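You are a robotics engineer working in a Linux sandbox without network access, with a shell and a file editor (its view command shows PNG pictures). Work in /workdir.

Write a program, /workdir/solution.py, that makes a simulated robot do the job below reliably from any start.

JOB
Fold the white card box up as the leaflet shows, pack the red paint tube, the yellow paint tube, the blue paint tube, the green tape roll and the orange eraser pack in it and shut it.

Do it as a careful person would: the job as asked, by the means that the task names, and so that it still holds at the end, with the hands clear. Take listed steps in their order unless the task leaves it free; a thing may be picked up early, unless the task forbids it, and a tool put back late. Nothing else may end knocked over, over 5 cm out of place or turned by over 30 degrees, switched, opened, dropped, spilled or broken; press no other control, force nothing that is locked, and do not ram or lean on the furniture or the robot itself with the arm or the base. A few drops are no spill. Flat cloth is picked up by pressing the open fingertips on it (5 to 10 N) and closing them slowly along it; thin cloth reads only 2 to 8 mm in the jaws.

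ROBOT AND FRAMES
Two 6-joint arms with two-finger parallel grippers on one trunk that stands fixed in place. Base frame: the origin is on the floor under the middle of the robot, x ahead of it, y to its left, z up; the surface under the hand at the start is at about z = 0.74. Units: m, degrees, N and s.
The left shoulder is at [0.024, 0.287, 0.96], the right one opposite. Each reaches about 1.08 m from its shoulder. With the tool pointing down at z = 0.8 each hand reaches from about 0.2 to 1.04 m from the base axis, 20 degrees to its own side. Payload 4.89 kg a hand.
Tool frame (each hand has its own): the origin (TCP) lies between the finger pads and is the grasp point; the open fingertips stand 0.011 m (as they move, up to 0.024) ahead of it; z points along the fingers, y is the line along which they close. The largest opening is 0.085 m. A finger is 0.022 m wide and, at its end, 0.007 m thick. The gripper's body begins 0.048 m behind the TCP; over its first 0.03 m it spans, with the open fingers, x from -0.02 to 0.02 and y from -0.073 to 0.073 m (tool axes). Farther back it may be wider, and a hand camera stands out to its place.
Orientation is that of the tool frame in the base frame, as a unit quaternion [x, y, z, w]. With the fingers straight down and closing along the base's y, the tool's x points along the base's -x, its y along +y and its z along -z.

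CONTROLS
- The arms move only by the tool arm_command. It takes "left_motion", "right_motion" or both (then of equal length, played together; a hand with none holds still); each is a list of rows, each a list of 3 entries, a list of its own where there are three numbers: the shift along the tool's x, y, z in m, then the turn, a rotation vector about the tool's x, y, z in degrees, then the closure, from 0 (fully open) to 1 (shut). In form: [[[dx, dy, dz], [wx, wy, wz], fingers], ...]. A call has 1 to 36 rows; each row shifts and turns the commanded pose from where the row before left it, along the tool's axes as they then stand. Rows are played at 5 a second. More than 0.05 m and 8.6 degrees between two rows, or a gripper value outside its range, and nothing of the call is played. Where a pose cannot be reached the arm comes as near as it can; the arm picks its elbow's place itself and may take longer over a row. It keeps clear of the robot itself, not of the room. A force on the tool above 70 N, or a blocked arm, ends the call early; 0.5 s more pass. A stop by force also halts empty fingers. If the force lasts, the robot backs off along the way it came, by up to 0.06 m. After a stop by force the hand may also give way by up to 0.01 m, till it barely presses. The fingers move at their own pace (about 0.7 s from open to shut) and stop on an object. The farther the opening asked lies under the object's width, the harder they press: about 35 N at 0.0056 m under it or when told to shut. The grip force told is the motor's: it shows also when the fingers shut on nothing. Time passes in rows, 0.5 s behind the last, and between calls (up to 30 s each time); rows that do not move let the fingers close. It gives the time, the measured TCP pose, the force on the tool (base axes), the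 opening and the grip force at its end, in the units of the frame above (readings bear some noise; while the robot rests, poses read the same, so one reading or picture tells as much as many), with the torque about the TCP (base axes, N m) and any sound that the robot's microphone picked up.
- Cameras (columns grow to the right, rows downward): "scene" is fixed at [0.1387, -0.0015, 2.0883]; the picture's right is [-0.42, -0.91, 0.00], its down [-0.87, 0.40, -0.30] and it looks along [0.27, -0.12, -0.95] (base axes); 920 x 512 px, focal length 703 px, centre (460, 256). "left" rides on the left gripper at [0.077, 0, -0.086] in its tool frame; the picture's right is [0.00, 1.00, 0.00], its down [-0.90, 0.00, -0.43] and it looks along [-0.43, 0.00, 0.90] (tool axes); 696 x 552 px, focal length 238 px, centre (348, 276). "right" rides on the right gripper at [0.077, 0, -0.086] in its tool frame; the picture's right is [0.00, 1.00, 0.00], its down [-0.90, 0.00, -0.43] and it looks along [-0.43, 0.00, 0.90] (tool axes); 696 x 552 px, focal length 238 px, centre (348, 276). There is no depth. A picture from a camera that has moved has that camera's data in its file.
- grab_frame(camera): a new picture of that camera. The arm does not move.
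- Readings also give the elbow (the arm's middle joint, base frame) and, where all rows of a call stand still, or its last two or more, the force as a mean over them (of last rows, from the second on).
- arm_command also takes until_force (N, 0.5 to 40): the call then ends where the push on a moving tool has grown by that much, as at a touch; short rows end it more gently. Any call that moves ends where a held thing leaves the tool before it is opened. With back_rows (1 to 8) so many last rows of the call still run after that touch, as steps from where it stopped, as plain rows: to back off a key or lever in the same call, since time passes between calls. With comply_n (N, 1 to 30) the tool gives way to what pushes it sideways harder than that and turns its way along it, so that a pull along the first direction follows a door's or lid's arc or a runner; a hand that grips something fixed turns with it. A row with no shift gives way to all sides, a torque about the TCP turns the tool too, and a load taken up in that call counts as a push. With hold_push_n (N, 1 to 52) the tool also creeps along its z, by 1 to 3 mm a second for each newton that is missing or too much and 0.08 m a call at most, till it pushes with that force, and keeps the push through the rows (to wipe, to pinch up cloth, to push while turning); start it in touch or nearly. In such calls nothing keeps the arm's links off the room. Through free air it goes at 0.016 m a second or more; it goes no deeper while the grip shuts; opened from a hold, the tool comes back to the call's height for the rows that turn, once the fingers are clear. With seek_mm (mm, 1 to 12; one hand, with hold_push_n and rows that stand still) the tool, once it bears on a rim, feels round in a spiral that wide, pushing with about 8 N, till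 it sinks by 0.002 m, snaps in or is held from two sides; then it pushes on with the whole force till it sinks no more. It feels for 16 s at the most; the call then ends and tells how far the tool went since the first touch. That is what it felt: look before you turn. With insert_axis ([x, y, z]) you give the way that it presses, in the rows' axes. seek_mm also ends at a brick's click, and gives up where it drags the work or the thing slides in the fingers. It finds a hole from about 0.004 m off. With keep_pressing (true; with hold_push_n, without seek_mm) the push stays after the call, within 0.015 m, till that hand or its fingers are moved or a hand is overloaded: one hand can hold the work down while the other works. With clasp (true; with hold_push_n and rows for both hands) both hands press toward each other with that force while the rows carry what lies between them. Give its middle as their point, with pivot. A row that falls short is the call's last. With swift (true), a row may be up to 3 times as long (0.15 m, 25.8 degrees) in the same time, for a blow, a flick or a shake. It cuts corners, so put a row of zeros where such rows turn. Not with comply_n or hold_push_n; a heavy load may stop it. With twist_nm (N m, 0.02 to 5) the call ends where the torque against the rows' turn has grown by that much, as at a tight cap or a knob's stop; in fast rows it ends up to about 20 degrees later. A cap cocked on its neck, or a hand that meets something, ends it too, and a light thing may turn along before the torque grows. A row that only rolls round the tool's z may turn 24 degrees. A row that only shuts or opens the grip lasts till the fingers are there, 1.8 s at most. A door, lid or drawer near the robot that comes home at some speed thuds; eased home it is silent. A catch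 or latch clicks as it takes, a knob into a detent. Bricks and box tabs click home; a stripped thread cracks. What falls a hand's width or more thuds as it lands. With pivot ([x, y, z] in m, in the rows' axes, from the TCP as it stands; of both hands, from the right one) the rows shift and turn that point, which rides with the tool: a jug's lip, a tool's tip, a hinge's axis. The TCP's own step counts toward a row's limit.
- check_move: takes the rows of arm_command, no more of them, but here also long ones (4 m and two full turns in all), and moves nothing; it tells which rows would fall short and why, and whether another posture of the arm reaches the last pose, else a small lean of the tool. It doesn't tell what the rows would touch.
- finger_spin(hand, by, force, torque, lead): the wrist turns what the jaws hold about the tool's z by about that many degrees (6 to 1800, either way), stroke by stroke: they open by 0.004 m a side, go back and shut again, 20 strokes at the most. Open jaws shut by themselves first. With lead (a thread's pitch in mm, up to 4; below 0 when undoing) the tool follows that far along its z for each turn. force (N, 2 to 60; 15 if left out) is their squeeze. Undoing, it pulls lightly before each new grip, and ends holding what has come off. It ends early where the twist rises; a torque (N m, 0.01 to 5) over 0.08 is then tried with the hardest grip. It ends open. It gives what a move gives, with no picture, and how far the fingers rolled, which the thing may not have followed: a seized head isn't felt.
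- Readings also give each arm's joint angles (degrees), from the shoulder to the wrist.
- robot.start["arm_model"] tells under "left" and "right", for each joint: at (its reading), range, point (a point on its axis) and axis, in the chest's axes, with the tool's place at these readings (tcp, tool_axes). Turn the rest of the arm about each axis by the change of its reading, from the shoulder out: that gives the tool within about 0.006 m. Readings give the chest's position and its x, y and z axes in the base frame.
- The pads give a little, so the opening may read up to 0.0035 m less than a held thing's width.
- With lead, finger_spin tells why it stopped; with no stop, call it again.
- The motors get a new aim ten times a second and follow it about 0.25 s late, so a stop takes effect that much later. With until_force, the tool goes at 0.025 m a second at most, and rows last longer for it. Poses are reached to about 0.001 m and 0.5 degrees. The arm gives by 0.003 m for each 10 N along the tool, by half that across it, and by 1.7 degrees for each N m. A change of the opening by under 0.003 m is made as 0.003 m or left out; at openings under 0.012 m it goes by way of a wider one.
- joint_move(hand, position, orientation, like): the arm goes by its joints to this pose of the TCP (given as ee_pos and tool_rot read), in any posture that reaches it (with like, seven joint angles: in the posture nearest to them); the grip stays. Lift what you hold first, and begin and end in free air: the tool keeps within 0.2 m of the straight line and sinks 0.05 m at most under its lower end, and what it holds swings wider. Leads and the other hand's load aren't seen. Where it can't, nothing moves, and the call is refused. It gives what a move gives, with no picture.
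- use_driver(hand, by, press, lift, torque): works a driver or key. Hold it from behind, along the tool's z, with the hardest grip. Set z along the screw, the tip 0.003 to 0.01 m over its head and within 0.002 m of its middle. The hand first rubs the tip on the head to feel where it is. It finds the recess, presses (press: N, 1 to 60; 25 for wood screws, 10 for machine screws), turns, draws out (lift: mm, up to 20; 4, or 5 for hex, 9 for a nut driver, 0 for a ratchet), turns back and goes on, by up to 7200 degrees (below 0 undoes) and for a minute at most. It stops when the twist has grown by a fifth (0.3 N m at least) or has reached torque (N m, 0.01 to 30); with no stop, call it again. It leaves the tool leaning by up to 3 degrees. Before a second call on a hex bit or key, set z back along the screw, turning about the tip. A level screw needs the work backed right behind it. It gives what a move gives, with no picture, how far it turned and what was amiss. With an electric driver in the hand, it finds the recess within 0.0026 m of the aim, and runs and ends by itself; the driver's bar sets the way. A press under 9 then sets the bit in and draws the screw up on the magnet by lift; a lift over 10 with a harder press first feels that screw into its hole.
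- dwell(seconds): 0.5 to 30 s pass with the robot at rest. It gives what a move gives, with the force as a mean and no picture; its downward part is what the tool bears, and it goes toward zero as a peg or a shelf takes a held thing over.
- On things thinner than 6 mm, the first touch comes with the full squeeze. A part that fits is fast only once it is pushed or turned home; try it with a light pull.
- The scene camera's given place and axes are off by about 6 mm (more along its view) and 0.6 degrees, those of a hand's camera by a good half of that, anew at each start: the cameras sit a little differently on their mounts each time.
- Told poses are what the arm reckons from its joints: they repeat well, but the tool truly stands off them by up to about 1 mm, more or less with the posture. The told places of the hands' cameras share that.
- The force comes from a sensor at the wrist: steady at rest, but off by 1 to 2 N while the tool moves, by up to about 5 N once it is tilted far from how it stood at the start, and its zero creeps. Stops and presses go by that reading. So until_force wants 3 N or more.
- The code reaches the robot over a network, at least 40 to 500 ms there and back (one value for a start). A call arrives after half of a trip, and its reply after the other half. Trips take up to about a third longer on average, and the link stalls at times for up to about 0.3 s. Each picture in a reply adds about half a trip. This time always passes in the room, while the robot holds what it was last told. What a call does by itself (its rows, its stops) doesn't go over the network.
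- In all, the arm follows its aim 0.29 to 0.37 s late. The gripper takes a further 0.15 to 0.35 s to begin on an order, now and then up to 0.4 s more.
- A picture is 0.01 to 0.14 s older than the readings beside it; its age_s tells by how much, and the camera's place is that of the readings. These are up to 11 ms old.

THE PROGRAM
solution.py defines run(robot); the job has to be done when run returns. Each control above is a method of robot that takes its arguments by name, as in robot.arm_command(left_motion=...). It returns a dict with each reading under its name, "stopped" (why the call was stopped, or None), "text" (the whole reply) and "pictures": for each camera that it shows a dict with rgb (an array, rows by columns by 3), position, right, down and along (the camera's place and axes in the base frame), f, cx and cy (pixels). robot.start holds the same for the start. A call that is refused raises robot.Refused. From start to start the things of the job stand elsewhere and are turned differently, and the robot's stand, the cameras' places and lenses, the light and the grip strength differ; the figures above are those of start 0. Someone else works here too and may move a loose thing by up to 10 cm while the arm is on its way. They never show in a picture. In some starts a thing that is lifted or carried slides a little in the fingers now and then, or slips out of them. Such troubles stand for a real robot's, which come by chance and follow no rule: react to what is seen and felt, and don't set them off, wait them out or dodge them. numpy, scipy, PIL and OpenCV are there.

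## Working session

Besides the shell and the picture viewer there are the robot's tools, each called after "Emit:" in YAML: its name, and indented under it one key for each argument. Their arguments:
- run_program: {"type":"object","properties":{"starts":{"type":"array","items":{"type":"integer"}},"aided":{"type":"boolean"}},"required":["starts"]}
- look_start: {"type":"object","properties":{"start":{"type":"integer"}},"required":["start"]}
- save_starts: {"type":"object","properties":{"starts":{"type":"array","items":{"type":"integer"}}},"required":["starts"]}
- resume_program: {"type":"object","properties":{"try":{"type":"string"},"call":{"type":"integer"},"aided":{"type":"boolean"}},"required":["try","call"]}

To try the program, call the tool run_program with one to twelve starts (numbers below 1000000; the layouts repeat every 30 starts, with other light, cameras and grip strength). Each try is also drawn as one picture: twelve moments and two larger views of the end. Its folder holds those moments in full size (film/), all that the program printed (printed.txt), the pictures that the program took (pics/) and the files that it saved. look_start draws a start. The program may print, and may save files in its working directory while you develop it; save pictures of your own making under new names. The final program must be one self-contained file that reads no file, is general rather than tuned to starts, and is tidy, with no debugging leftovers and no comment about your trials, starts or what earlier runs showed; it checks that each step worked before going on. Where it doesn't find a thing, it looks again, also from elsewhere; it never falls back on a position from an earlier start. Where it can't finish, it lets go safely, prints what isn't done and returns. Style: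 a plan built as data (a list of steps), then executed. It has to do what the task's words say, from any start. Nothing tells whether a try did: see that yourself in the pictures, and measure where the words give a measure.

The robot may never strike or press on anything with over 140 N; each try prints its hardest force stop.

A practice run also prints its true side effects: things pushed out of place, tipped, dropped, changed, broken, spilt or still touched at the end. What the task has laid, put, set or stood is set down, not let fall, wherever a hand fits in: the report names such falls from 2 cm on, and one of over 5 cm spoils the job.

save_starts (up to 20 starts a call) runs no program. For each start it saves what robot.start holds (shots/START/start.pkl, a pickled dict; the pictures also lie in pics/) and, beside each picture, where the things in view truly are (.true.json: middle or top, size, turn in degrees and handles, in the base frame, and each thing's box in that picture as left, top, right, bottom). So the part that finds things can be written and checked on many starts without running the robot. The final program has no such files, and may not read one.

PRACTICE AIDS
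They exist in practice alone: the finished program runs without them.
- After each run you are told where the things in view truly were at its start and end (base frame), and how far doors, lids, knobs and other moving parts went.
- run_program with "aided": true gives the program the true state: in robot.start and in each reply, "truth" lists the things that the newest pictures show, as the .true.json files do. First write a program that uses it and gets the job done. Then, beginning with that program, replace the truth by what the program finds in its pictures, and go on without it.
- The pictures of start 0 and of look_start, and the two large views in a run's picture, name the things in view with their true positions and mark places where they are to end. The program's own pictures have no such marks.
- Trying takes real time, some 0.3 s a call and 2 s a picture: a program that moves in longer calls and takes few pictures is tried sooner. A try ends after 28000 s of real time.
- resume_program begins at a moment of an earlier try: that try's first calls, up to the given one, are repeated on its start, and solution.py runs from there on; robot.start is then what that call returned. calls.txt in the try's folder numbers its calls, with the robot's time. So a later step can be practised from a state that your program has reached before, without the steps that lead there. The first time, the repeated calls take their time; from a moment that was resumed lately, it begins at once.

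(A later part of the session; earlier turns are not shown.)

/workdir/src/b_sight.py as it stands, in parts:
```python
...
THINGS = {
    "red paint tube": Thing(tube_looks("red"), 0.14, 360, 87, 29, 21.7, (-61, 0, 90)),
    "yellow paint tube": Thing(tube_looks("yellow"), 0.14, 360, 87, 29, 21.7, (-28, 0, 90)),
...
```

```bash
cd /workdir; sed -n 441,845p src/c_job.py; cat src/d_plan.py
```

```text
        self.rims.pop(side, None)
        fold = crease()
        self.pry(hand, fold, 45, (6.5, 6.5))
        self.overfold(hand, fold, 39, 156)

    def fold_ear(self, order, end):
        """Sweeps an ear inwards round its crease. The finger rises on the way, to lift it over the slot."""
        arms, side = self.arms, self.sides[order]
        hand, angle = self.side_hand(side), 162 if end > 0 else 154

        def pushing(a, gap=0.0):
            box, lean = self.box, np.interp(a, (40, 105, 135), (88, 76, 82))
            flat, inward = box.along(0, end), box.along(-side * sin(lean), 0, cos(lean))
            hinge = box.at(side * 96.5, end * 65.6, HALF_CARD) + 13 * box.along(side * cos(lean), 0, sin(lean))
            behind = HALF_CARD + HALF_TIP * abs(cos(a)) + 8 * abs(sin(a)) + gap
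            return way(hinge + 33 * (cos(a) * flat + sin(a) * inward) - behind * (cos(a) * inward - sin(a) * flat),
                       leaning(box.along(side, 0), 5, box.along(side, 0)))

        self.hold_floor(side, lambda: shifted(pushing(-45, 6), 125 * UP))
        arms.move({hand: [shifted(pushing(-45, 6), 48 * UP), pushing(-45, 6)]})
        arms.move({hand: [pushing(a) for a in np.linspace(-45, angle, 20)]}, speed=60)
        arms.wait(5)
        note("ear", tip(hand)); note_box()  #DEV
        arms.move({hand: [pushing(a) for a in np.linspace(angle, 70, 7)[1:]] + [shifted(pushing(70), 48 * UP)]},
                  speed=80, loaded=True)
        require(self.bare(self.look(hand), patch(108, 124, 78, 100, 12) * (side, end, 1)), "the ear still sticks out")

    def fold_front(self):
        """Stands the front wall up, rolls its inner half over the ears and presses the tabs home."""
        arms = self.arms
        choices = [(hand, np.sign(self.box.along(1, 0) @ (own_side(hand) - 0.8 * AHEAD))) for hand in HANDS[::-1]]
        hand, side = max(choices, key=lambda choice: own_side(choice[0]) @ self.box.along(0.4 * choice[1], -1))

        def crease():
            cameras = self.box.along(0, -1), self.box.along(0, 1)
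            camera = min(cameras, key=lambda camera: abs(roll(hand, self.box.at(0, -150), upright(camera))))
            return Crease(self.box.at(0, -69, HALF_CARD), self.box.along(0, -1), camera)

        def narrow():
            return Crease(self.box.at(24 * side, -69, HALF_CARD), self.box.along(0, -1), self.box.along(side, 0))

        self.hold(other(hand), (-42 * side, 10, CARD), unit(self.box.along(-0.4 * side, 1)), 25, self.box.along(0, -5),
                  lambda: narrow().corner(25, 160))
        lift, fold = crease(), narrow()
        self.rims.pop("front", None)
        for _ in range(3):
            self.pry(hand, lift, 95.3, (4, 8), 8)
            arms.move({hand: [lift.on_panel(62, 83, 20)]}, speed=30, loaded=True)
            arms.wait(1.5)
            arms.move({hand: [lift.on_panel(40, 90, 20), lift.corner(112, 35, 10)]}, speed=80, loaded=True)
            arms.travel({hand: fold.corner(112, 20, 20)})
            arms.move({hand: [fold.on_panel(*point) for point in ((15, 90, 20), (35, 88, 20), (55, 86, 20), (62, 82, 20),
                                                                  (70, 80, 20), (80, 80, 10), (90, 80, 10))]}, speed=40)
            note("front up", tip(hand)); note_box()  #DEV
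            if self.bare(self.look(hand), patch(-70, 70, -150, -115, 0)):
                break
        else:
            raise Setback("the front wall slips off the finger")
        arc = [fold.corner(-2 - 6.1 * sin(a / 2) - 30 * sin(a) + HALF_CARD * cos(a),
                           45.3 + 6.1 * cos(a / 2) + 30 * cos(a) + HALF_CARD * sin(a)) for a in (15, 30, 45, 60, 72, 84)]
        arms.move({hand: arc}, speed=30, loaded=True)
        note("rolled", tip(hand)); note_box()  #DEV

        def jaws(inner, height, opening):
            """The inner pad stands this far inside the crease."""
            return way(fold.hinge - (inner - opening / 2) * fold.out + (height - HALF_CARD) * UP, fold.upright, opening)

        arms.move({hand: [jaws(29.1, 55.9, opening) for opening in np.linspace(0, 36, 10)]
                   + [jaws(29.1, 20, 36), jaws(28.5, 2.5, 30)]}, speed=30, loaded=True)
        note("straddled", tip(hand)); note_box()  #DEV
        for opening in (26, 22, 18, 15, 12, 9, 5.5):
            arms.move({hand: [jaws(opening / 2 + max(opening / 2 - 1.5, 3), 5.5, opening)] * 3}, speed=30, loaded=True)
            note("closing", tip(hand), arms.state[hand + "_finger_force"]); note_box()  #DEV
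        arms.wait(2)
        note("waited", tip(hand)); note_box()  #DEV
        arms.move({hand: [jaws(13.5, 5.5, 21)] * 4 + [jaws(13.5, 62, 21), jaws(4, 62, 0)]}, speed=80, loaded=True)
        note("opened", tip(hand)); note_box()  #DEV
        for height in (41, 38):
            arms.move({hand: [jaws(4, 52, 0), jaws(4, height, 0), jaws(4, height, 0)]}, speed=20, loaded=True)
            note("pressed", tip(hand)); note_box()  #DEV
            if arms.clicks >= 2:
                break
        self.rise([hand])
        require(arms.clicks, "the tabs did not click into their slots")
        self.rims["tray"] = TRAY_RIM

    def hold_tray(self, hand, x):
        """One hand presses the tray's floor down for the other one's work on the lid."""
        side = -1 if hand == "left" else 1
        self.hold(hand, (x, -18, CARD), self.box.along(side, 0), 35, self.box.along(0, 3),
                  lambda: way(self.box.at(-150 * side, 30, 200), upright(self.box.along(0, -1))))

    def on_lid(self, hand, slopes, pinch, opening=0.0, bend=0.0):
        """Jaws astride the flap, for these slopes of back wall and lid."""
        box, side = self.box, -1 if hand == "left" else 1
        up = box.along(0, cos(slopes[1] + bend), sin(slopes[1] + bend))
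        return way(box.at(pinch.offset * side, *along_lid(slopes, LID_LENGTH)) + pinch.beyond * up,
                   aim(-cos(20) * up - sin(20) * box.along(side, 0), box.along(side, 0)), opening)

    def pinch_lid(self, hand, pinch):
        """Shuts the jaws on the upright lid and tells whether it is between them."""
        self.arms.move({hand: [self.on_lid(hand, LID_UPRIGHT, pinch)] * 6})
        note("taken", tip(hand), self.arms.state[hand + "_finger_force"]); note_box()  #DEV
        self.pinching, self.pinch = hand if self.arms.width(hand) > 1 else None, pinch
        return bool(self.pinching)

    def catch_lid(self, hand, rests=(LID_OPEN, LID_LOW)):
        """Catches the lid's edge between open jaws at one of its resting slopes and draws it upright."""
        def astride(slopes, gap, depth, opening):
            y, z = along_lid(slopes, LID_LENGTH + FLAP_LENGTH)
            return way(self.box.at(-UNDER_FLAP.offset * own_side(hand)[1], y + gap - opening / 2, z - depth),
                       self.on_lid(hand, LID_UPRIGHT, UNDER_FLAP).axes, opening)

        for rest in rests:
            self.fly({hand: astride(rest, 35, -35, 84)})
            drawn = [astride(slopes, gap, 25, opening) for slopes, gap, opening
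                     in zip(np.linspace(rest, LID_UPRIGHT, 4), (-8, -4, 0, 4), (84, 84, 65, 25))]
            self.arms.move({hand: [astride(rest, 35, 25, 84), *drawn, self.on_lid(hand, LID_UPRIGHT, UNDER_FLAP, 20)]}, speed=110)
            note("astride", tip(hand)); note_box()  #DEV
            if self.pinch_lid(hand, UNDER_FLAP):
                self.straighten_lid(hand)
                return True
        return False

    def straighten_lid(self, hand):
        """Pulls the pinched lid up until it is taut, which tells where on it the fingertips are."""
        arms, slack = self.arms, self.arms.here(hand)
        arms.attempt({hand: [shifted(slack, height * UP) for height in np.arange(1.5, 28, 1.5)]}, until_force=10)
        note("pulled", tip(hand), tip(other(hand))); note_box()  #DEV
        self.pinch = self.pinch._replace(beyond=self.pinch.beyond + arms.pose(hand)[0][2] - slack.place[2])

    def hold_lid(self, hand, pinch):
        """Has one hand hold the lid upright by `pinch` and the other one hold the tray down."""
        if self.pinching == other(hand):
            self.let_go()
        if not self.holding:
            self.hold_tray(other(hand), 0)
        require(self.pinching or self.catch_lid(hand), "the lid is not between the fingers")
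        self.arms.move({hand: [self.arms.aimed[hand]._replace(opening=14)] * 4 + [self.on_lid(hand, LID_UPRIGHT, pinch, 14)]},
                       speed=80, loaded=True)
        require(self.pinch_lid(hand, pinch), "the lid slipped out")

    def swing_lid(self):
        """Pries the flat lid ajar and carries its far edge up on a finger's flank, so that it stays at a slope."""
        arms, length = self.arms, LID_LENGTH + FLAP_LENGTH
        back, lid = (Crease(self.box.at(52, y, HALF_CARD), self.box.along(0, 1), self.box.along(0, -1))
                     for y in (BACK_HINGE, BACK_HINGE + BACK_LENGTH))
        self.rims.pop("lid", None)
        self.fly({"right": lid.corner(length + 7, 160)})
        if self.lift_edge("right", lid, length, (3.5, 4), 30):
            arms.move({"right": [lid.on_panel(30, length - 4, 9)] * 2 + [lid.on_panel(28, length + 6, 5)]}, speed=60, loaded=True)
        arms.move({"right": [lid.corner(length + 8, 60), lid.corner(length + 6, 6)]}, speed=120)
        swing = [back.carrying(angle, 205) for angle in np.linspace(6, 90, 13)]
        arms.move({"right": swing + swing[:5:-1] + [back.carrying(40, 230)]}, speed=110, loaded=True)
        note("back"); note_box()  #DEV

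    def raise_back(self):
        """Takes the lid by its edge and stands the back wall up by it."""
        arms = self.arms
        self.hold_tray("left", 48)
        self.ceiling = 240
        if "lid" in self.rims or not self.catch_lid("right"):
            self.swing_lid()
            require(self.catch_lid("right", [LID_LOW]), "the lid is not between the fingers")
        stand = [self.on_lid("right", slopes, self.pinch) for slopes in (LID_UPRIGHT, (70, 95), (80, 98), (100, 103))]
        arms.move({"right": stand[1:]}, speed=50, loaded=True)
        arms.wait(6)
        note(tip("right")); note_box()  #DEV
        arms.move({"right": stand[::-1]}, speed=50, loaded=True)
        require(arms.width("right") > 1, "the lid slipped out")

    def fold_wing(self, side):
        """One hand holds the lid upright while the other one sweeps a wing round onto its inside."""
        arms, hand = self.arms, "right" if side > 0 else "left"
        self.hold_lid(other(hand), NEAR_WING)

        def pushing(a, gap=0.0):
            flat, inward = self.box.along(side, 0), self.box.along(0, -1)
            behind = HALF_CARD + HALF_TIP * abs(cos(a)) + FINGER * abs(sin(a)) + gap
            return way(self.box.at(side * 92.3, *along_lid(LID_UPRIGHT, 85)) + 28 * (cos(a) * flat + sin(a) * inward)
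                       - behind * (cos(a) * inward - sin(a) * flat), aim(-UP - 0.85 * flat + 0.22 * cos(a) * inward, inward))

        self.fly({hand: shifted(pushing(0, 12), self.box.along(45 * side, 0))})
        arms.move({hand: [pushing(0, 12)]})
        arms.move({hand: [pushing(a) for a in np.linspace(0, 172, 21)]}, speed=50)
        pushed, gape = arms.steady_force(hand, 6), arms.width(other(hand))
        note("over", tip(hand), tip(other(hand))); note_box()  #DEV
        arms.move({hand: [pushing(a) for a in np.linspace(172, 70, 7)[1:]] + [pushing(70, 25)]}, speed=80, loaded=True)
        resistance = (pushed - arms.steady_force(hand)) @ self.box.R
        note("resistance", resistance); note_box()  #DEV
        require(1 < gape < 6, "the lid gave way instead of the wing")
        require(resistance @ unit((side, -1, 0)) > 1, "the wing slipped off the finger")

    def fold_flap(self):
        """Pinches the flap and twists it over, only so far that it will later spring against the front wall."""
        arms = self.arms
        self.hold_lid("left", ON_FLAP)

        def twisted(bend, pinch=ON_FLAP, opening=0.0):
            slopes = np.add(LID_UPRIGHT, np.subtract(LID_OPEN, LID_UPRIGHT) * min(bend / 50, 1))
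            return self.on_lid("left", slopes, pinch, opening, bend)

        arms.move({"left": [twisted(bend) for bend in np.linspace(0, 103, 13)]}, speed=60, loaded=True)
        arms.wait(6)
        note("twist", tip("left")); note_box()  #DEV
        require(arms.width("left") > 1, "the flap slipped out")
        arms.move({"left": [twisted(bend) for bend in (90, 75, 60)] + [twisted(60, ON_FLAP, 25)] * 4
                   + [twisted(60, ON_FLAP._replace(beyond=60), 25)]}, speed=80, loaded=True)
        self.pinching = None
        note("released"); note_box()  #DEV
        self.rise()

    # ----- packing

    def hand_for(self, point):
        return "left" if point[1] > self.box.origin[1] else "right"

    def grasp_yaw(self, hand, name):
        """The camera's heading for a grasp: along the thing, or for a round one with most room for the fingers."""
        place, thing = self.places[name], THINGS[name]
        home = heading(SHOULDER[hand] - place.origin)
        if thing.symmetry:
            return min((place.yaw, place.yaw + 180), key=lambda yaw: abs(wrap(yaw - home)))
        others = np.vstack([self.box.world(TRAY_RIM[:, :3] * (0.9, 0.9, 0))]
                           + [footprint(THINGS[key], at) for key, at in self.places.items() if key != name])

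        def room(yaw):
            fingers = Frame(place.origin, yaw).world([(0, -40, 0), (0, 40, 0)])
            return min(60, np.linalg.norm(others[:, None] - fingers, axis=2).min()) - abs(yaw - home) / 100

        return max(home + np.arange(-90, 90, 15), key=room)

    def lower(self, hand, goal):
        """Goes down to `goal`, at last so slowly that a touch dents nothing. Tells whether it was stopped."""
        return self.arms.attempt({hand: [shifted(goal, height * UP) for height in range(20, -1, -2)]}, until_force=4.5)

    def pick(self, hand, name):
        """Takes a thing up, looking at it on the way down, and tells the heading that it is held at."""
        arms, thing = self.arms, THINGS[name]
        opening = thing.width + (9 if self.in_box(self.places[name]) else 20)

        def over(height, opening=opening):
            return way(self.places[name].origin + height * UP, upright(level(self.grasp_yaw(hand, name))), opening)

        self.fly({hand: over(120), other(hand): self.aside(other(hand))})
        for height in (120, 58):
            arms.travel({hand: over(height)})
            seen = find_thing([self.look(hand)], thing, self.places[name].origin, height)
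            note_thing(name, seen, height)  #DEV
            require(seen, f"the {name} is not where it was")
            self.places[name] = seen
        yaw = self.grasp_yaw(hand, name)
        arms.move({hand: [over(56)]}, speed=120)
        if self.lower(hand, over(4.5)):
            arms.move({hand: [shifted(arms.here(hand), 4 * UP)]})
        grasp = arms.here(hand)._replace(opening=thing.grip)
        arms.move({hand: [grasp] * 6})
        note("gripped", tip(hand), arms.state[hand + "_finger_force"]); note_thing(name, seen)  #DEV
        self.carrying = hand
        require(arms.grips(hand) and arms.width(hand) < thing.grip + 12, f"the {name} is not between the fingers")
        clear = 14 * unit(seen.origin - self.box.at(0, 50)) if "front" in self.rims else 0 * UP
        stop = arms.attempt({hand: [shifted(grasp, clear + 2 * UP), shifted(grasp, clear + OVER_THINGS * UP)]}, speed=100)
        note("lifted", tip(hand), stop); note_thing(name, seen)  #DEV
        require(not stop and arms.grips(hand), f"the {name} slipped out")
        return yaw

    def bearing(self, hand, name, place, height):
        """The hand holds a thing this high over a place, with its length along the place's x."""
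        axes = min((upright(place.along(s, 0)) for s in (1, -1)), key=lambda axes: abs(roll(hand, place.origin, axes)))
        return way(place.origin + height * UP, axes, THINGS[name].grip)

    def carry(self, hand, name, place):
        """Takes the held thing over a place, no higher than it has to be."""
        arms = self.arms
        crosses = any(self.in_box(Frame(point, 0), 75) for point in np.linspace(arms.tip(hand), place.origin, 30))
        goal = self.bearing(hand, name, place, OVER_WALLS if crosses else OVER_THINGS)
        lack = goal.place[2] - arms.pose(hand)[0][2]
        if lack > 5:
            require(not arms.attempt({hand: [shifted(arms.here(hand), lack * UP)]}, speed=100), f"the {name} slipped out")
        stop = arms.attempt({hand: arms.route(hand, goal)}, speed=160)
        note("carried", tip(hand), stop); note_thing(name, place)  #DEV
        require(arms.grips(hand), f"the {name} slipped out")
        require(not stop, f"a move was stopped: {stop}")

    def put(self, hand, name, place, floor=0.0):
        """Sets the held thing down by feel, lets go and looks at it."""
        arms = self.arms
        self.carry(hand, name, place)
        self.lower(hand, self.bearing(hand, name, place, floor + 2))
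        note("down", tip(hand), arms.state["stopped"]); note_thing(name, place)  #DEV
        require(arms.grips(hand), f"the {name} slipped out")
        require(arms.tip(hand)[2] < TABLE + floor + 30, f"the {name} landed on a wall")
        released = arms.here(hand)._replace(opening=arms.width(hand) + 7)
        arms.move({hand: [released] * 5 + [shifted(released, 30 * UP)]}, speed=60)
        self.carrying = None
        arms.move({hand: [shifted(released, 115 * UP)]})
        seen = find_thing([self.look(hand)], THINGS[name], place.origin, 40)
        note_thing(name, seen, "put")  #DEV
        self.places[name] = seen or place

    def in_box(self, place, margin=0.0):
        return "tray" in self.rims and (abs(self.box.local(place.origin)[:2]) - margin < (85, 52)).all()

    def pack(self, name):
        """Brings a thing into the box from the side, clear of the raised lid.

        One that has fallen into the box is set in its slot if the fingers can get at it."""
        x, y, turned = THINGS[name].slot
        if name not in self.places:
            self.overlook("left")
            require(not self.find_things([name]) or not self.find_in_box([name]), f"the {name} is not found")
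        hand = self.hand_for(self.places[name].origin)
        try:
            self.pick(hand, name)
        except Setback:
            if not self.in_box(self.places[name]):
                raise
            self.let_go()
            return
        beside = self.box.local(self.places[name].origin)[0]
        if abs(beside) > 100:
            self.carry(hand, name, Frame(self.box.at(np.clip(beside, -180, 180), 40), self.box.yaw + turned))
        self.carry(hand, name, Frame(self.box.at(x, 22), self.box.yaw + turned))
        self.sight_box(hand)
        self.put(hand, name, Frame(self.box.at(x, y), self.box.yaw + turned), CARD)
        require(self.in_box(self.places[name]), f"the {name} is not in the box")

    def check_contents(self):
        """Packs again what does not show in the box and turns up on the table."""
        missing = self.find_in_box(THINGS)
        lost = missing and self.find_things(missing, strict=True)
        for name in missing:
            if name in lost:
                print(f"The {name} shows neither in the box nor on the table.")
            elif not self.in_box(self.places[name]):
                self.pack(name)

    # ----- shutting

    def ridge(self, ajar, bend, radius, opening=50.0, push=0.0):
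        """Open fingers astride the flap's crease: the near one on the flap, the far one on the lid."""
        box = self.box
        down = vec(-cos(ajar - bend), sin(ajar - bend))
        point = (vec(BACK_HINGE + push - LID_LENGTH * cos(ajar), 46.3 + LID_LENGTH * sin(ajar)) + radius * down
                 + HALF_CARD * vec(down[1], -down[0]))
        lean = np.degrees(np.arcsin((radius * sin(bend) + HALF_CARD * (1 - cos(bend))) / 50)) - ajar if radius > 0 else 0
        return self.near_finger(*point, lean, opening)

    def near_finger(self, y, z, lean, opening=50.0):
        across = self.box.along(1, 0)
        return way(self.box.at(0, y, z), turn(across, lean) @ upright(across), opening, (0, opening / 2))

    def shut(self):
        """Pushes the lid over, bends the flap in between two fingers and presses it down inside the front wall."""
        self.overlook("right")
        self.hold("left", (-88, -67, WALL_TOP), self.box.along(-1, 0), 35, self.box.along(0, 0),
                  lambda: way(self.box.at(40, 0, 200), upright(self.box.along(1, 0))))
        arms, box = self.arms, self.box
        back = Crease(box.at(0, BACK_HINGE, HALF_CARD), box.along(0, 1), box.along(1, 0))
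        lid = Crease(box.at(0, BACK_HINGE, 46.3), box.along(0, 1), box.along(1, 0))

        def backstop(x, y, z):
            away = unit(box.along(-1, 0.8))
            return touch(box.at(x, y, z), leaning(away, 35, -away), box.along(0, -1))

        self.fly({"right": back.carrying(48, 195)})
        arms.move({"right": [back.carrying(a, np.interp(a, (55, 90), (172, 160))) for a in range(50, 91, 10)]
                   + [lid.on_panel(a, np.interp(a, (100, 155), (98, 118)), np.interp(a, (90, 135), (20, 0)))
                      for a in (100, 112, 124, 135, 145, 155)]}, speed=80, loaded=True)
        note("lid over", tip("right")); note_box()  #DEV
        arms.move({"right": [self.ridge(27, 58, -1, opening) for opening in (*np.linspace(0, 50, 8), 50, 50)]
                   + [self.ridge(27, 58, 23)]}, speed=40, loaded=True)
        note("astride", tip("right")); note_box()  #DEV
        holder = arms.aimed["left"]
        arms.move({"left": [shifted(holder, 17 * UP), shifted(holder, 32 * UP + box.along(-37, 0))]}, speed=60, loaded=True)
        self.holding = None
        arms.move({"left": [backstop(-140, 0, 70), backstop(-130, 90, 70), backstop(-15, 90, 32)]})
        arms.move({"left": [backstop(-15, 70.5, 32)]}, speed=30)
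        note("backstop", tip("left")); note_box()  #DEV
        arms.move({"right": [self.ridge(ajar, bend, radius, push=push) for ajar, bend, radius, push in (
            (25, 85, 23, 3), (23, 103, 22, 5), (20, 106, 22, 5), (16, 104, 22, 5), (12, 101, 19, 4))]}, speed=30)
        note("in", tip("right")); note_box()  #DEV
        arms.move({"right": [self.ridge(8.5, 97, 13, push=1), self.near_finger(-63.5, 52, -1), self.near_finger(-63.5, 52, -5),
                             self.near_finger(-63.5, 51.5, -6)]}, speed=30, loaded=True)
        arms.wait(6)
        note("pressed", tip("right")); note_box()  #DEV
        arms.move({"right": [shifted(arms.aimed["right"], 25 * UP)]}, speed=20, loaded=True)
        arms.move({"left": [backstop(-15, 90, 32)]}, speed=30)
        self.rise()
        note("clear"); note_box()  #DEV
        self.check_shut()

    def check_shut(self):
        """Seen at a slant, the table has to show just over the lid's far side and over its hinge."""
        self.fly({"left": self.aside("left"), "right": way(self.box.at(55, 37, 125), upright(self.box.along(0, -1)))})
        self.arms.wait(5)
        view = self.look("right")
        for band in (patch(58, 66, -55, -20, -95)[:, ::-1], patch(-85, -35, 58, 66, 72)[:, (0, 2, 1)]):
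            require(self.bare(view, band), "the lid has sprung open")
        tape, seen = view.read("green", self.box.world(patch(-85, 85, -55, 55, 20))[None])
        note("tape", seen.mean(), (tape * seen).mean())  #DEV
        require((tape * seen).mean() < 0.04, "the things still show")

    def stand_clear(self):
        self.fly({hand: self.aside(hand) for hand in HANDS})


# -------------------------------------------------------------------------------------------- plan

Step = namedtuple("Step", "what action arguments", defaults=[()])

PLAN = [
    Step("find the blank", Job.find_blank),
    *[Step(f"set up the {hand} camera", Job.calibrate, (hand,)) for hand in HANDS],
    Step("clear the way for folding", Job.clear_way),
    Step("stand the first side up", Job.raise_side, (0,)),
    Step("make room for the other folds", Job.shift_blank),
    Step("stand the second side up", Job.raise_side, (1,)),
    *[Step(f"fold the {which} side's {where} ear in", Job.fold_ear, (order, end))
      for order, which in ((1, "second"), (0, "first")) for end, where in ((1, "back"), (-1, "front"))],
    Step("fold and lock the front wall", Job.fold_front),
    Step("clear the way for the lid", Job.clear_way),
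    Step("square the tray up", Job.square_up),
    Step("stand the back wall and the lid up", Job.raise_back),
    Step("fold the lid's left wing", Job.fold_wing, (-1,)),
    Step("fold the lid's right wing", Job.fold_wing, (1,)),
    Step("fold the lid's flap", Job.fold_flap),
    *[Step(f"pack the {name}", Job.pack, (name,)) for name in THINGS],
    Step("check that all five things are in the box", Job.check_contents),
    Step("shut the lid", Job.shut),
    Step("take the hands away", Job.stand_clear),
]


TRIES = 4


def carry_out(job, step):
    """Does a step, and after a setback lets go and does it again. Tells whether it is done."""
    for _ in range(TRIES):
        try:
            step.action(job, *step.arguments)
            return True
        except (Setback, job.robot.Refused, ValueError) as setback:
            print(f"{step.what}: {setback}")
            note("FAILED", setback)  #DEV
            job.places.clear()
            job.let_go()
            if DEV.get("once"): return False  #DEV
    return False


def run(robot):
    robot = Spy(robot)  #DEV
    job = Job(robot)
    for number, step in enumerate(PLAN):
        if not begin(job, number, step): continue  #DEV
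        if not carry_out(job, step):
            print("Not done:", "; ".join(step.what for step in PLAN[number:]))
            return
```

```bash
cd /workdir; sed -i 's/87, 29, 21.7,/87, 29, 21.1,/' src/b_sight.py; cp -r src bak/src_080; python3 src/build.py; cat src/build.py; cat src/z_dev.py; cat dev/sum.sh
```

```text
"""build.py [final] [last=K] [from=RUNPREFIX:K]  -> /workdir/solution.py"""
import sys,glob,pickle,base64,re
a=dict(x.split('=') if '=' in x else (x,1) for x in sys.argv[1:])
s=''.join(open(f'/workdir/src/{n}.py').read() for n in ('a_core','b_sight','c_job','d_plan'))
if 'final' in a:
    s=''.join(l for l in s.splitlines(True) if not l.rstrip().endswith('#DEV'))
    assert 'DEV' not in s and not re.search(r'\bnote(_\w+)?\(',s)
else:
    s+=open('/workdir/src/z_dev.py').read()
    if 'last' in a: s+=f'DEV["last"]={a["last"]}\n'
    if 'once' in a: s+='DEV["once"]=1\n'
    if 'slow' in a: s+='DEV["slow"]=1\n'
    if 'from' in a:
        r,k=a['from'].split(':'); d=glob.glob(f'/workdir/runs/{r}*')[0]; blob=pickle.load(open(d+'/states.pkl','rb'))[int(k)]
        s+=f'DEV["resume"]=({k},{base64.b64encode(blob)!r})\n'; print('resume',d.split('/')[-1],'call',pickle.loads(blob)[0])
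open('/workdir/solution.py','w').write(s); compile(s,'solution.py','exec')


# ---- development only
import pickle, base64
np.set_printoptions(precision=1, suppress=True, linewidth=200)
DEV = {"job": None, "truth": {}, "seen": [], "n": 0, "t": 0, "last": None, "resume": None, "states": {}, "fit": "", "score": 0}
LOG = open("log.txt", "w", buffering=1)
class Spy:
    def __init__(s, robot):
        s.r = robot; s.start = robot.start; s.eat(robot.start)
    def eat(s, rep):
        DEV["seen"] = [t["name"] for t in rep.get("truth") or []]
        DEV["truth"].update({t["name"]: t for t in rep.get("truth") or []}); DEV["t"] = rep.get("time", DEV["t"])
        txt = rep.get("text") or ""
        extra = " ".join(l for l in txt.split("\n") if any(k in l for k in ("heard", "short by")))[:200]
        if rep.get("stopped") or extra: note("!!", (rep.get("stopped") or "")[:150], extra)
        return rep
    def __getattr__(s, k):
        f = getattr(s.r, k)
        if k == "Refused": return f
        def g(**kw):
            DEV["n"] += 1
            return s.eat(f(**kw))
        return g
def note(*a): print(f"[{DEV['n']}]", *a, file=LOG)
def _f(v): return "(" + " ".join(f"{x:.1f}" for x in v) + ")"
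def _tf(t): return Frame([t["centre"][0] * 1000, t["centre"][1] * 1000, TABLE], t["yaw"])
def tip(h):
    J = DEV["job"]; a = J.arms
    return f"{h[0]} tip{_f(J.box.local(a.tip(h)))} e{_f(J.box.R.T @ (a.pose(h)[0] - a.aimed[h].place))} F{_f(J.box.R.T @ a.force(h))} w{a.width(h):.1f}"
def note_box(scene=False):
    J = DEV["job"]
    if scene: J.robot.grab_frame(camera="scene")
    J = DEV["job"]; t = DEV["truth"].get("white card box")
    if not t or "white card box" not in DEV["seen"] and not DEV["seen"]: return print("      box", _f([*J.box.origin[:2], J.box.yaw]), file=LOG)
    b = _tf(t)
    print("      true", _f([*J.box.local(b.origin)[:2], wrap(b.yaw - J.box.yaw)]) if "white card box" in DEV["seen"] else "?", "tilt%s" % t["tilt"] if t["tilt"] else "", " ".join(
        "".join(w[0] for w in n[15:].split()) + "=%.0f" % DEV["truth"][n]["now"] for n in sorted(DEV["seen"])
        if "now" in DEV["truth"][n] and n.startswith("white") and abs(DEV["truth"][n]["now"]) > 0.5), file=LOG)
def note_thing(name, place, tag=""):
    t = DEV["truth"].get(name) if name in DEV["seen"] else None; sym = THINGS[name].symmetry
    e = "" if not (t and place) else _f([*place.local(_tf(t).origin)[:2], wrap((t["yaw"] - place.yaw) * 360 / sym) * sym / 360 if sym else 0]) + f" z{t['foot_top_z'][0]*1000-740:.0f} tilt{t['tilt']}"
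    print("      ", name[:3], tag, place and _f([*place.origin[:2], place.yaw]), "%.2f" % DEV["score"], "true", e, file=LOG)
def begin(J, k, step):
    if k == 0: DEV["first"] = resume(J)
    if k < DEV["first"] or DEV["last"] and k >= DEV["last"]: return False
    print(f"== {k} {step.what} @call {DEV['n']} t={DEV['t']:.0f}", file=LOG)
    d = {a: b for a, b in J.__dict__.items() if a not in ("robot", "arms")}
    enc = lambda v: ("F", v.origin, v.yaw) if isinstance(v, Frame) else tuple(v) if isinstance(v, Pinch) else {a: enc(b) for a, b in v.items()} if isinstance(v, dict) else v
    DEV["states"].setdefault(k, pickle.dumps((DEV["n"], enc(d), {h: tuple(w) for h, w in J.arms.aimed.items()})))
    pickle.dump(DEV["states"], open("states.pkl", "wb"))
    return True
def resume(J):
    if not DEV["resume"]: return 0
    k, blob = DEV["resume"]; DEV["n"], d, aimed = pickle.loads(base64.b64decode(blob))
    dec = lambda v: Frame(*v[1:]) if isinstance(v, tuple) and v and isinstance(v[0], str) and v[0] == "F" else {a: dec(b) for a, b in v.items()} if isinstance(v, dict) else v
    J.__dict__.update(dec(d)); J.arms.aimed = {h: Way(*w) for h, w in aimed.items()}
    if J.pinch: J.pinch = Pinch(*J.pinch)
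    if J.clutter is None: J.clutter = np.zeros((1, 3))
    return k
#!/bin/bash
# sum.sh RUNPREFIX : failures and stops per start
for d in /workdir/runs/$1*; do echo "## $(basename $d) $(grep '^== ' $d/log.txt | tail -1 | cut -c1-70) pry:$(grep -c 'front up' $d/log.txt) $(grep -A1 '\] bare' $d/log.txt | tail -1 | grep -oE ' (bw|l|lf)=[0-9-]+' | tr -d '\n')"
awk '/^== /{k=$2} /FAILED/{print "  s" k, substr($0,1,110)} /!!/&&!/heard: click|as was asked/&&!((k==11||k==24)&&/left the tool/){sub(/; the commanded.*/,""); print "  s" k, substr($0,1,150)}' $d/log.txt | head -${2:-8}; done
```

Emit:
run_program:
  starts: [55,57,58,42,54,36]
  aided: true

```text
start 55: the program ran to its end; ended at 784 s after 412 calls; force stops 0; side effects: none; picture: runs/080_start55/film.png
truly, at the start (base frame, m): white card box middle [0.487, 0.086, 0.741], turned -85.0 degrees; red paint tube middle [0.371, 0.406, 0.75], turned -150.0 degrees; white card box inside top [0.488, 0.086, 0.743], turned -85.0 degrees; yellow paint tube middle [0.478, 0.337, 0.75], turned -54.0 degrees; blue paint tube middle [0.579, 0.322, 0.75], turned 105.0 degrees; green tape roll middle [0.363, -0.174, 0.749], turned 123.0 degrees; orange eraser pack middle [0.518, -0.133, 0.749], turned -67.0 degrees; brass post bar middle [0.592, 0.512, 0.778], turned -90.0 degrees; leather washer middle [0.535, 0.512, 0.758], turned 90.0 degrees; leather washer middle [0.485, 0.512, 0.758], turned 90.0 degrees; fittings board middle [0.495, 0.512, 0.749], turned -90.0 degrees; pink journal section middle [0.637, 0.655, 0.756], turned -90.0 degrees; red journal section middle [0.549, 0.655, 0.756], turned -90.0 degrees; brass thumb nut middle [0.435, 0.512, 0.754], turned 90.0 degrees;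 drying rest middle [0.505, 0.655, 0.747], turned -90.0 degrees; white card box right back ear middle [0.587, -0.025, 0.741], turned to 0.0 degrees (shut 90.0, open 0.0)
truly, at the end (base frame, m): white card box middle [0.406, 0.059, 0.741], turned -90.0 degrees; red paint tube middle [0.41, 0.127, 0.753], turned -180.0 degrees; white card box inside top [0.408, 0.059, 0.743], turned -90.0 degrees; yellow paint tube middle [0.403, 0.088, 0.753], turned -1.0 degrees; blue paint tube middle [0.409, -0.002, 0.753], turned -179.0 degrees; green tape roll middle [0.446, 0.042, 0.752], turned -167.0 degrees; orange eraser pack middle [0.384, 0.04, 0.752], turned 89.0 degrees; brass thumb nut middle [0.385, 0.512, 0.754], turned 90.0 degrees; brass thumb nut middle [0.435, 0.512, 0.754], turned 90.0 degrees; leather washer middle [0.485, 0.512, 0.758], turned 90.0 degrees; fittings board middle [0.495, 0.512, 0.749], turned -90.0 degrees; leather washer middle [0.535, 0.512, 0.758], turned 90.0 degrees; orange journal section middle [0.373, 0.655, 0.756], turned -90.0 degrees; purple journal section middle [0.461, 0.655, 0.756], turned -90.0 degrees; brass post bar middle [0.592, 0.512, 0.778], turned -90.0 degrees; drying rest middle [0.505, 0.655, 0.747], turned -90.0 degrees
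truly, parts that move: white card box right back ear turns from 90 (shut) to 0 (open) degrees: 0 at the start, -50.3 to 158.3 on the way, 89.4 at the end; white card box left back ear turns from 90 (shut) to 0 (open) degrees: 0 at the start, -48.7 to 161.9 on the way, 89.4 at the end; white card box left side turns from 90 (shut) to 0 (open) degrees: 0 at the start, 0 to 151.7 on the way, 91.3 at the end; white card box left lid wing turns from 90 (shut) to 0 (open) degrees: 0 at the start, 0 to 162.8 on the way, 96 at the end; white card box right side turns from 90 (shut) to 0 (open) degrees: 0 at the start, 0 to 152.1 on the way, 91.3 at the end; white card box back wall turns from 90 (shut) to 0 (open) degrees: -0 at the start, -0 to 90.7 on the way, 87.3 at the end; white card box left front ear turns from 90 (shut) to 0 (open) degrees: -0 at the start, -48.7 to 154.9 on the way, 89.6 at the end; white card box front wall turns from 90 (shut) to 0 (open) degrees: -0 at the start, -0 to 91.8 on the way, 89.4 at the end

start 57: the program ran to its end; ended at 889 s after 437 calls; force stops 0; side effects: none; picture: runs/080_start57/film.png
truly, at the start (base frame, m): white card box middle [0.531, 0.11, 0.741], turned -121.0 degrees; red paint tube middle [0.412, 0.327, 0.75], turned 82.0 degrees; white card box inside top [0.532, 0.109, 0.743], turned -121.0 degrees; yellow paint tube middle [0.504, 0.373, 0.75], turned -145.0 degrees; blue paint tube middle [0.64, 0.379, 0.75], turned 83.0 degrees; green tape roll middle [0.37, -0.102, 0.749], turned -127.0 degrees; orange eraser pack middle [0.605, -0.198, 0.749], turned 112.0 degrees; white card box right back ear middle [0.549, -0.039, 0.741], turned to 0.0 degrees (shut 90.0, open 0.0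); leather washer middle [0.485, 0.512, 0.758], turned 90.0 degrees; white card box left front ear middle [0.511, 0.26, 0.742], turned to -0.0 degrees (shut 90.0, open 0.0); white card box right lid wing middle [0.631, -0.076, 0.742], turned to 0.0 degrees (shut 90.0, open 0.0); leather washer middle [0.535, 0.512, 0.758], turned 90.0 degrees; brass thumb nut middle [0.435, 0.512, 0.754], turned 90.0 degrees; fittings board middle [0.495, 0.512, 0.749], turned -90.0 degrees; white card box right side middle [0.47, 0.007, 0.741], turned to 0.0 degrees (shut 90.0, open 0.0); brass post bar middle [0.592, 0.512, 0.778], turned -90.0 degrees
truly, at the end (base frame, m): white card box middle [0.417, 0.061, 0.741], turned -90.0 degrees; red paint tube middle [0.415, 0.128, 0.753], turned -2.0 degrees; white card box inside top [0.419, 0.061, 0.743], turned -90.0 degrees; yellow paint tube middle [0.42, 0.09, 0.753], turned -179.0 degrees; blue paint tube middle [0.417, -0.001, 0.753], turned 1.0 degrees; green tape roll middle [0.457, 0.045, 0.752], turned -52.0 degrees; orange eraser pack middle [0.397, 0.044, 0.752], turned -90.0 degrees; brass thumb nut middle [0.385, 0.512, 0.754], turned 90.0 degrees; brass thumb nut middle [0.435, 0.512, 0.754], turned 90.0 degrees; leather washer middle [0.485, 0.512, 0.758], turned 90.0 degrees; fittings board middle [0.495, 0.512, 0.749], turned -90.0 degrees; leather washer middle [0.535, 0.512, 0.758], turned 90.0 degrees; orange journal section middle [0.373, 0.655, 0.756], turned -90.0 degrees; purple journal section middle [0.461, 0.655, 0.756], turned -90.0 degrees; brass post bar middle [0.592, 0.512, 0.778], turned -90.0 degrees; drying rest middle [0.505, 0.655, 0.747], turned -90.0 degrees
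truly, parts that move: white card box right back ear turns from 90 (shut) to 0 (open) degrees: 0 at the start, -48 to 157.9 on the way, 89.4 at the end; white card box left front ear turns from 90 (shut) to 0 (open) degrees: -0 at the start, -41.1 to 151.6 on the way, 89.6 at the end; white card box right lid wing turns from 90 (shut) to 0 (open) degrees: 0 at the start, 0 to 166 on the way, 98 at the end; white card box right side turns from 90 (shut) to 0 (open) degrees: 0 at the start, 0 to 151.5 on the way, 90.6 at the end; white card box left side turns from 90 (shut) to 0 (open) degrees: -0 at the start, -0 to 149.7 on the way, 90.3 at the end; white card box left back ear turns from 90 (shut) to 0 (open) degrees: 0 at the start, -41.1 to 158.5 on the way, 89.4 at the end; white card box front wall turns from 90 (shut) to 0 (open) degrees: 0 at the start, 0 to 91.9 on the way, 89.4 at the end; white card box wall top turns from 90 (shut) to 0 (open) degrees: 0 at the start, 0 to 98 on the way, 94 at the end

start 58: the program ran to its end; ended at 585 s after 294 calls; force stops 0; side effects: none; picture: runs/080_start58/film.png
truly, at the start (base frame, m): white card box middle [0.556, 0.077, 0.741], turned -100.0 degrees; red paint tube middle [0.534, 0.302, 0.75], turned 134.0 degrees; white card box inside top [0.558, 0.077, 0.743], turned -100.0 degrees; yellow paint tube middle [0.629, 0.266, 0.75], turned 90.0 degrees; blue paint tube middle [0.727, 0.292, 0.75], turned 6.0 degrees; green tape roll middle [0.445, -0.19, 0.749], turned -90.0 degrees; orange eraser pack middle [0.628, -0.155, 0.749], turned -67.0 degrees; leather washer middle [0.635, 0.462, 0.758], turned 90.0 degrees; leather washer middle [0.585, 0.462, 0.758], turned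 90.0 degrees; white card box left side middle [0.577, 0.194, 0.741], turned to 0.0 degrees (shut 90.0, open 0.0); brass post bar middle [0.692, 0.462, 0.778], turned -90.0 degrees; brass thumb nut middle [0.535, 0.462, 0.754], turned 90.0 degrees; fittings board middle [0.595, 0.462, 0.749], turned -90.0 degrees; white card box left back ear middle [0.667, 0.178, 0.741], turned to 0.0 degrees (shut 90.0, open 0.0); white card box left front ear middle [0.485, 0.211, 0.741], turned to -0.0 degrees (shut 90.0, open 0.0); brass thumb nut middle [0.485, 0.462, 0.754], turned 90.0 degrees
truly, at the end (base frame, m): white card box middle [0.56, 0.078, 0.742], turned -100.0 degrees; red paint tube middle [0.534, 0.302, 0.75], turned 134.0 degrees; white card box inside top [0.562, 0.078, 0.743], turned -100.0 degrees; yellow paint tube middle [0.62, 0.341, 0.75], turned -90.0 degrees; blue paint tube middle [0.727, 0.292, 0.75], turned 6.0 degrees; green tape roll middle [0.445, -0.19, 0.749], turned -90.0 degrees; white card box inner wall middle [0.448, 0.097, 0.782], turned to 31.0 degrees (shut 90.0, open 0.0); white card box left front ear middle [0.506, 0.157, 0.765], turned to 89.3 degrees (shut 90.0, open 0.0); white card box right side middle [0.544, -0.017, 0.764], turned to 89.6 degrees (shut 90.0, open 0.0); white card box right back ear middle [0.613, -0.003, 0.764], turned to 90.7 degrees (shut 90.0, open 0.0); white card box wall top middle [0.448, 0.097, 0.757], turned to 47.8 degrees (shut 90.0, open 0.0); white card box front wall middle [0.471, 0.093, 0.748], turned to 15.4 degrees (shut 90.0, open 0.0); white card box right front ear middle [0.484, 0.022, 0.764], turned to 88.7 degrees (shut 90.0, open 0.0); white card box left side middle [0.576, 0.174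, 0.764], turned to 88.6 degrees (shut 90.0, open 0.0); white card box back wall middle [0.651, 0.063, 0.742], turned to 0.0 degrees (shut 90.0, open 0.0); white card box left back ear middle [0.635, 0.138, 0.765], turned to 93.6 degrees (shut 90.0, open 0.0)
truly, parts that move: white card box left side turns from 90 (shut) to 0 (open) degrees: 0 at the start, 0 to 150.4 on the way, 88.6 at the end; white card box left back ear turns from 90 (shut) to 0 (open) degrees: 0 at the start, -43.9 to 160.1 on the way, 93.6 at the end; white card box left front ear turns from 90 (shut) to 0 (open) degrees: -0 at the start, -43.9 to 153.2 on the way, 89.3 at the end; white card box right back ear turns from 90 (shut) to 0 (open) degrees: 0 at the start, -50.5 to 155.8 on the way, 90.7 at the end; white card box right side turns from 90 (shut) to 0 (open) degrees: 0 at the start, 0 to 152.2 on the way, 89.6 at the end; white card box front wall turns from 90 (shut) to 0 (open) degrees: -0 at the start, -0 to 92 on the way, 15.4 at the end; white card box back wall turns from 90 (shut) to 0 (open) degrees: -0 at the start, -0 to -0 on the way, 0 at the end; white card box wall top turns from 90 (shut) to 0 (open) degrees: -0 at the start, -0 to 98.8 on the way, 47.8 at the end
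fold and lock the front wall: the tabs did not click into their slots
fold and lock the front wall: the tabs did not click into their slots
fold and lock the front wall: the tabs did not click into their slots
fold and lock the front wall: the tabs did not click into their slots
Not done: fold and lock the front wall; clear the way for the lid; square the tray up; stand the back wall and the lid up; fold the lid's left wing; fold the lid's right wing; fold the lid's flap; pack the red paint tube; pack the yellow paint tube; pack the blue paint tube; pack the green tape roll; pack the orange eraser pack; check that all five things are in the box; shut the lid; take the hands away

start 42: the program ran to its end; ended at 878 s after 426 calls; force stops 0; side effects: none; picture: runs/080_start42/film.png
truly, at the start (base frame, m): white card box middle [0.562, 0.051, 0.741], turned -108.0 degrees; red paint tube middle [0.649, 0.238, 0.75], turned 138.0 degrees; white card box inside top [0.564, 0.05, 0.743], turned -108.0 degrees; yellow paint tube middle [0.503, 0.292, 0.75], turned -68.0 degrees; blue paint tube middle [0.776, 0.282, 0.75], turned 16.0 degrees; green tape roll middle [0.64, -0.215, 0.749], turned 117.0 degrees; orange eraser pack middle [0.82, -0.288, 0.749], turned 82.0 degrees; leather washer middle [0.635, 0.412, 0.758], turned 90.0 degrees; leather washer middle [0.685, 0.412, 0.758], turned 90.0 degrees; white card box right lid wing middle [0.7, -0.11, 0.741], turned to 0.0 degrees (shut 90.0, open 0.0); white card box right back ear middle [0.611, -0.091, 0.741], turned to 0.0 degrees (shut 90.0, open 0.0); white card box left side middle [0.6, 0.164, 0.741], turned to 0.0 degrees (shut 90.0, open 0.0); brass post bar middle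 [0.742, 0.412, 0.778], turned -90.0 degrees; brass thumb nut middle [0.585, 0.412, 0.754], turned 90.0 degrees; fittings board middle [0.645, 0.412, 0.749], turned -90.0 degrees; white card box left back ear middle [0.686, 0.135, 0.741], turned to 0.0 degrees (shut 90.0, open 0.0)
truly, at the end (base frame, m): white card box middle [0.541, -0.016, 0.741], turned -90.0 degrees; red paint tube middle [0.546, 0.052, 0.753], turned -180.0 degrees; white card box inside top [0.543, -0.016, 0.743], turned -90.0 degrees; yellow paint tube middle [0.541, 0.013, 0.753], turned -2.0 degrees; blue paint tube middle [0.541, -0.077, 0.753], turned -2.0 degrees; green tape roll middle [0.582, -0.035, 0.752], turned -159.0 degrees; orange eraser pack middle [0.521, -0.033, 0.752], turned 89.0 degrees; orange journal section middle [0.523, 0.555, 0.756], turned -90.0 degrees; brass thumb nut middle [0.535, 0.412, 0.754], turned 90.0 degrees; brass thumb nut middle [0.585, 0.412, 0.754], turned 90.0 degrees; purple journal section middle [0.611, 0.555, 0.756], turned -90.0 degrees; leather washer middle [0.635, 0.412, 0.758], turned 90.0 degrees; fittings board middle [0.645, 0.412, 0.749], turned -90.0 degrees; drying rest middle [0.655, 0.555, 0.747], turned -90.0 degrees; leather washer middle [0.685, 0.412, 0.758], turned 90.0 degrees; red journal section middle [0.699, 0.555, 0.756], turned -90.0 degrees
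truly, parts that move: white card box right lid wing turns from 90 (shut) to 0 (open) degrees: 0 at the start, 0 to 164.1 on the way, 96.2 at the end; white card box right back ear turns from 90 (shut) to 0 (open) degrees: 0 at the start, -44.1 to 157.7 on the way, 89.4 at the end; white card box left side turns from 90 (shut) to 0 (open) degrees: 0 at the start, 0 to 150.4 on the way, 89.5 at the end; white card box left back ear turns from 90 (shut) to 0 (open) degrees: 0 at the start, -43.6 to 160 on the way, 89.6 at the end; white card box left front ear turns from 90 (shut) to 0 (open) degrees: -0 at the start, -43.7 to 151.2 on the way, 89.6 at the end; white card box right side turns from 90 (shut) to 0 (open) degrees: 0 at the start, 0 to 150.5 on the way, 89.4 at the end; white card box front wall turns from 90 (shut) to 0 (open) degrees: -0 at the start, -0 to 92.2 on the way, 89.3 at the end; white card box back wall turns from 90 (shut) to 0 (open) degrees: -0 at the start, -0.1 to 90.7 on the way, 87.8 at the end

start 54: the program ran to its end; ended at 845 s after 401 calls; force stops 0; side effects: none; picture: runs/080_start54/film.png
truly, at the start (base frame, m): white card box middle [0.639, 0.029, 0.741], turned -12.0 degrees; red paint tube middle [0.453, 0.307, 0.75], turned 36.0 degrees; white card box inside top [0.64, 0.03, 0.743], turned -12.0 degrees; yellow paint tube middle [0.503, 0.427, 0.75], turned -25.0 degrees; blue paint tube middle [0.61, 0.401, 0.75], turned -136.0 degrees; green tape roll middle [0.453, -0.136, 0.749], turned -76.0 degrees; orange eraser pack middle [0.556, -0.201, 0.749], turned 110.0 degrees; leather washer middle [0.635, 0.512, 0.758], turned 90.0 degrees; leather washer middle [0.585, 0.512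, 0.758], turned 90.0 degrees; brass post bar middle [0.692, 0.512, 0.778], turned -90.0 degrees; fittings board middle [0.595, 0.512, 0.749], turned -90.0 degrees; brass thumb nut middle [0.535, 0.512, 0.754], turned 90.0 degrees; white card box inner wall middle [0.61, -0.111, 0.741], turned to 0.0 degrees (shut 90.0, open 0.0); white card box wall top middle [0.615, -0.086, 0.741], turned to -0.0 degrees (shut 90.0, open 0.0); brass thumb nut middle [0.485, 0.512, 0.754], turned 90.0 degrees; red journal section middle [0.649, 0.655, 0.756], turned -90.0 degrees
truly, at the end (base frame, m): white card box middle [0.494, 0.061, 0.741], turned -90.0 degrees; red paint tube middle [0.494, 0.128, 0.753], turned -2.0 degrees; white card box inside top [0.496, 0.061, 0.743], turned -90.0 degrees; yellow paint tube middle [0.492, 0.089, 0.753], turned 1.0 degrees; blue paint tube middle [0.499, -0.001, 0.753], turned 179.0 degrees; green tape roll middle [0.534, 0.044, 0.752], turned 0.0 degrees; orange eraser pack middle [0.472, 0.042, 0.752], turned -90.0 degrees; brass thumb nut middle [0.535, 0.512, 0.754], turned 90.0 degrees; orange journal section middle [0.473, 0.655, 0.756], turned -90.0 degrees; leather washer middle [0.585, 0.512, 0.758], turned 90.0 degrees; fittings board middle [0.595, 0.512, 0.749], turned -90.0 degrees; purple journal section middle [0.561, 0.655, 0.756], turned -90.0 degrees; leather washer middle [0.635, 0.512, 0.758], turned 90.0 degrees; drying rest middle [0.605, 0.655, 0.747], turned -90.0 degrees; brass post bar middle [0.692, 0.512, 0.778], turned -90.0 degrees; red journal section middle [0.649, 0.655, 0.756], turned -90.0 degrees
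truly, parts that move: white card box inner wall turns from 90 (shut) to 0 (open) degrees: 0 at the start, -1.2 to 109.1 on the way, 88.1 at the end; white card box wall top turns from 90 (shut) to 0 (open) degrees: -0 at the start, -0 to 98.2 on the way, 91 at the end; white card box left lid wing turns from 90 (shut) to 0 (open) degrees: 0 at the start, 0 to 161.6 on the way, 95.3 at the end; white card box lid flap turns from 90 (shut) to 0 (open) degrees: 0 at the start, -1.8 to 101.9 on the way, 85.6 at the end; white card box left back ear turns from 90 (shut) to 0 (open) degrees: 0 at the start, -50.8 to 160.3 on the way, 91.3 at the end; white card box lid turns from 90 (shut) to 0 (open) degrees: -0 at the start, -0 to 94 on the way, 94 at the end; white card box front wall turns from 90 (shut) to 0 (open) degrees: -0 at the start, -0 to 92.2 on the way, 89.3 at the end; white card box left front ear turns from 90 (shut) to 0 (open) degrees: -0 at the start, -50.9 to 152.5 on the way, 89.6 at the end

start 36: the program ran to its end; ended at 849 s after 431 calls; force stops 0; side effects: none; picture: runs/080_start36/film.png
truly, at the start (base frame, m): white card box middle [0.495, 0.14, 0.741], turned -104.0 degrees; red paint tube middle [0.381, 0.356, 0.75], turned -67.0 degrees; white card box inside top [0.497, 0.14, 0.743], turned -104.0 degrees; yellow paint tube middle [0.682, 0.32, 0.75], turned -71.0 degrees; blue paint tube middle [0.601, 0.427, 0.75], turned 3.0 degrees; green tape roll middle [0.359, -0.057, 0.749], turned 152.0 degrees; orange eraser pack middle [0.449, -0.129, 0.749], turned -76.0 degrees; brass post bar middle [0.592, 0.512, 0.778], turned -90.0 degrees; white card box right back ear middle [0.556, 0.003,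 0.741], turned to 0.0 degrees (shut 90.0, open 0.0); white card box right lid wing middle [0.646, -0.008, 0.741], turned to 0.0 degrees (shut 90.0, open 0.0); leather washer middle [0.535, 0.512, 0.758], turned 90.0 degrees; white card box right side middle [0.467, 0.025, 0.741], turned to 0.0 degrees (shut 90.0, open 0.0); leather washer middle [0.485, 0.512, 0.758], turned 90.0 degrees; white card box lid middle [0.669, 0.099, 0.741], turned to -0.0 degrees (shut 90.0, open 0.0); white card box back wall middle [0.584, 0.119, 0.741], turned to -0.0 degrees (shut 90.0, open 0.0); fittings board middle [0.495, 0.512, 0.749], turned -90.0 degrees
truly, at the end (base frame, m): white card box middle [0.45, 0.06, 0.741], turned -91.0 degrees; red paint tube middle [0.451, 0.126, 0.753], turned -1.0 degrees; white card box inside top [0.452, 0.06, 0.743], turned -91.0 degrees; yellow paint tube middle [0.449, 0.089, 0.753], turned -1.0 degrees; blue paint tube middle [0.449, -0.002, 0.753], turned 0.0 degrees; green tape roll middle [0.49, 0.049, 0.752], turned -106.0 degrees; orange eraser pack middle [0.429, 0.046, 0.752], turned -90.0 degrees; brass thumb nut middle [0.385, 0.512, 0.754], turned 90.0 degrees; brass thumb nut middle [0.435, 0.512, 0.754], turned 90.0 degrees; leather washer middle [0.485, 0.512, 0.758], turned 90.0 degrees; fittings board middle [0.495, 0.512, 0.749], turned -90.0 degrees; leather washer middle [0.535, 0.512, 0.758], turned 90.0 degrees; orange journal section middle [0.373, 0.655, 0.756], turned -90.0 degrees; purple journal section middle [0.461, 0.655, 0.756], turned -90.0 degrees; brass post bar middle [0.592, 0.512, 0.778], turned -90.0 degrees; drying rest middle [0.505, 0.655, 0.747], turned -90.0 degrees
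truly, parts that move: white card box right back ear turns from 90 (shut) to 0 (open) degrees: 0 at the start, -50.5 to 158.8 on the way, 90 at the end; white card box right lid wing turns from 90 (shut) to 0 (open) degrees: 0 at the start, 0 to 164.2 on the way, 96.5 at the end; white card box right side turns from 90 (shut) to 0 (open) degrees: 0 at the start, 0 to 152.2 on the way, 90.1 at the end; white card box lid turns from 90 (shut) to 0 (open) degrees: -0 at the start, -0 to 94.2 on the way, 94.2 at the end; white card box back wall turns from 90 (shut) to 0 (open) degrees: -0 at the start, -0.1 to 90.7 on the way, 87.4 at the end; white card box left side turns from 90 (shut) to 0 (open) degrees: 0 at the start, 0 to 149.9 on the way, 89.6 at the end; white card box left back ear turns from 90 (shut) to 0 (open) degrees: 0 at the start, -41.8 to 159.8 on the way, 90 at the end; white card box left front ear turns from 90 (shut) to 0 (open) degrees: -0 at the start, -41.8 to 153.5 on the way, 89.6 at the end
```

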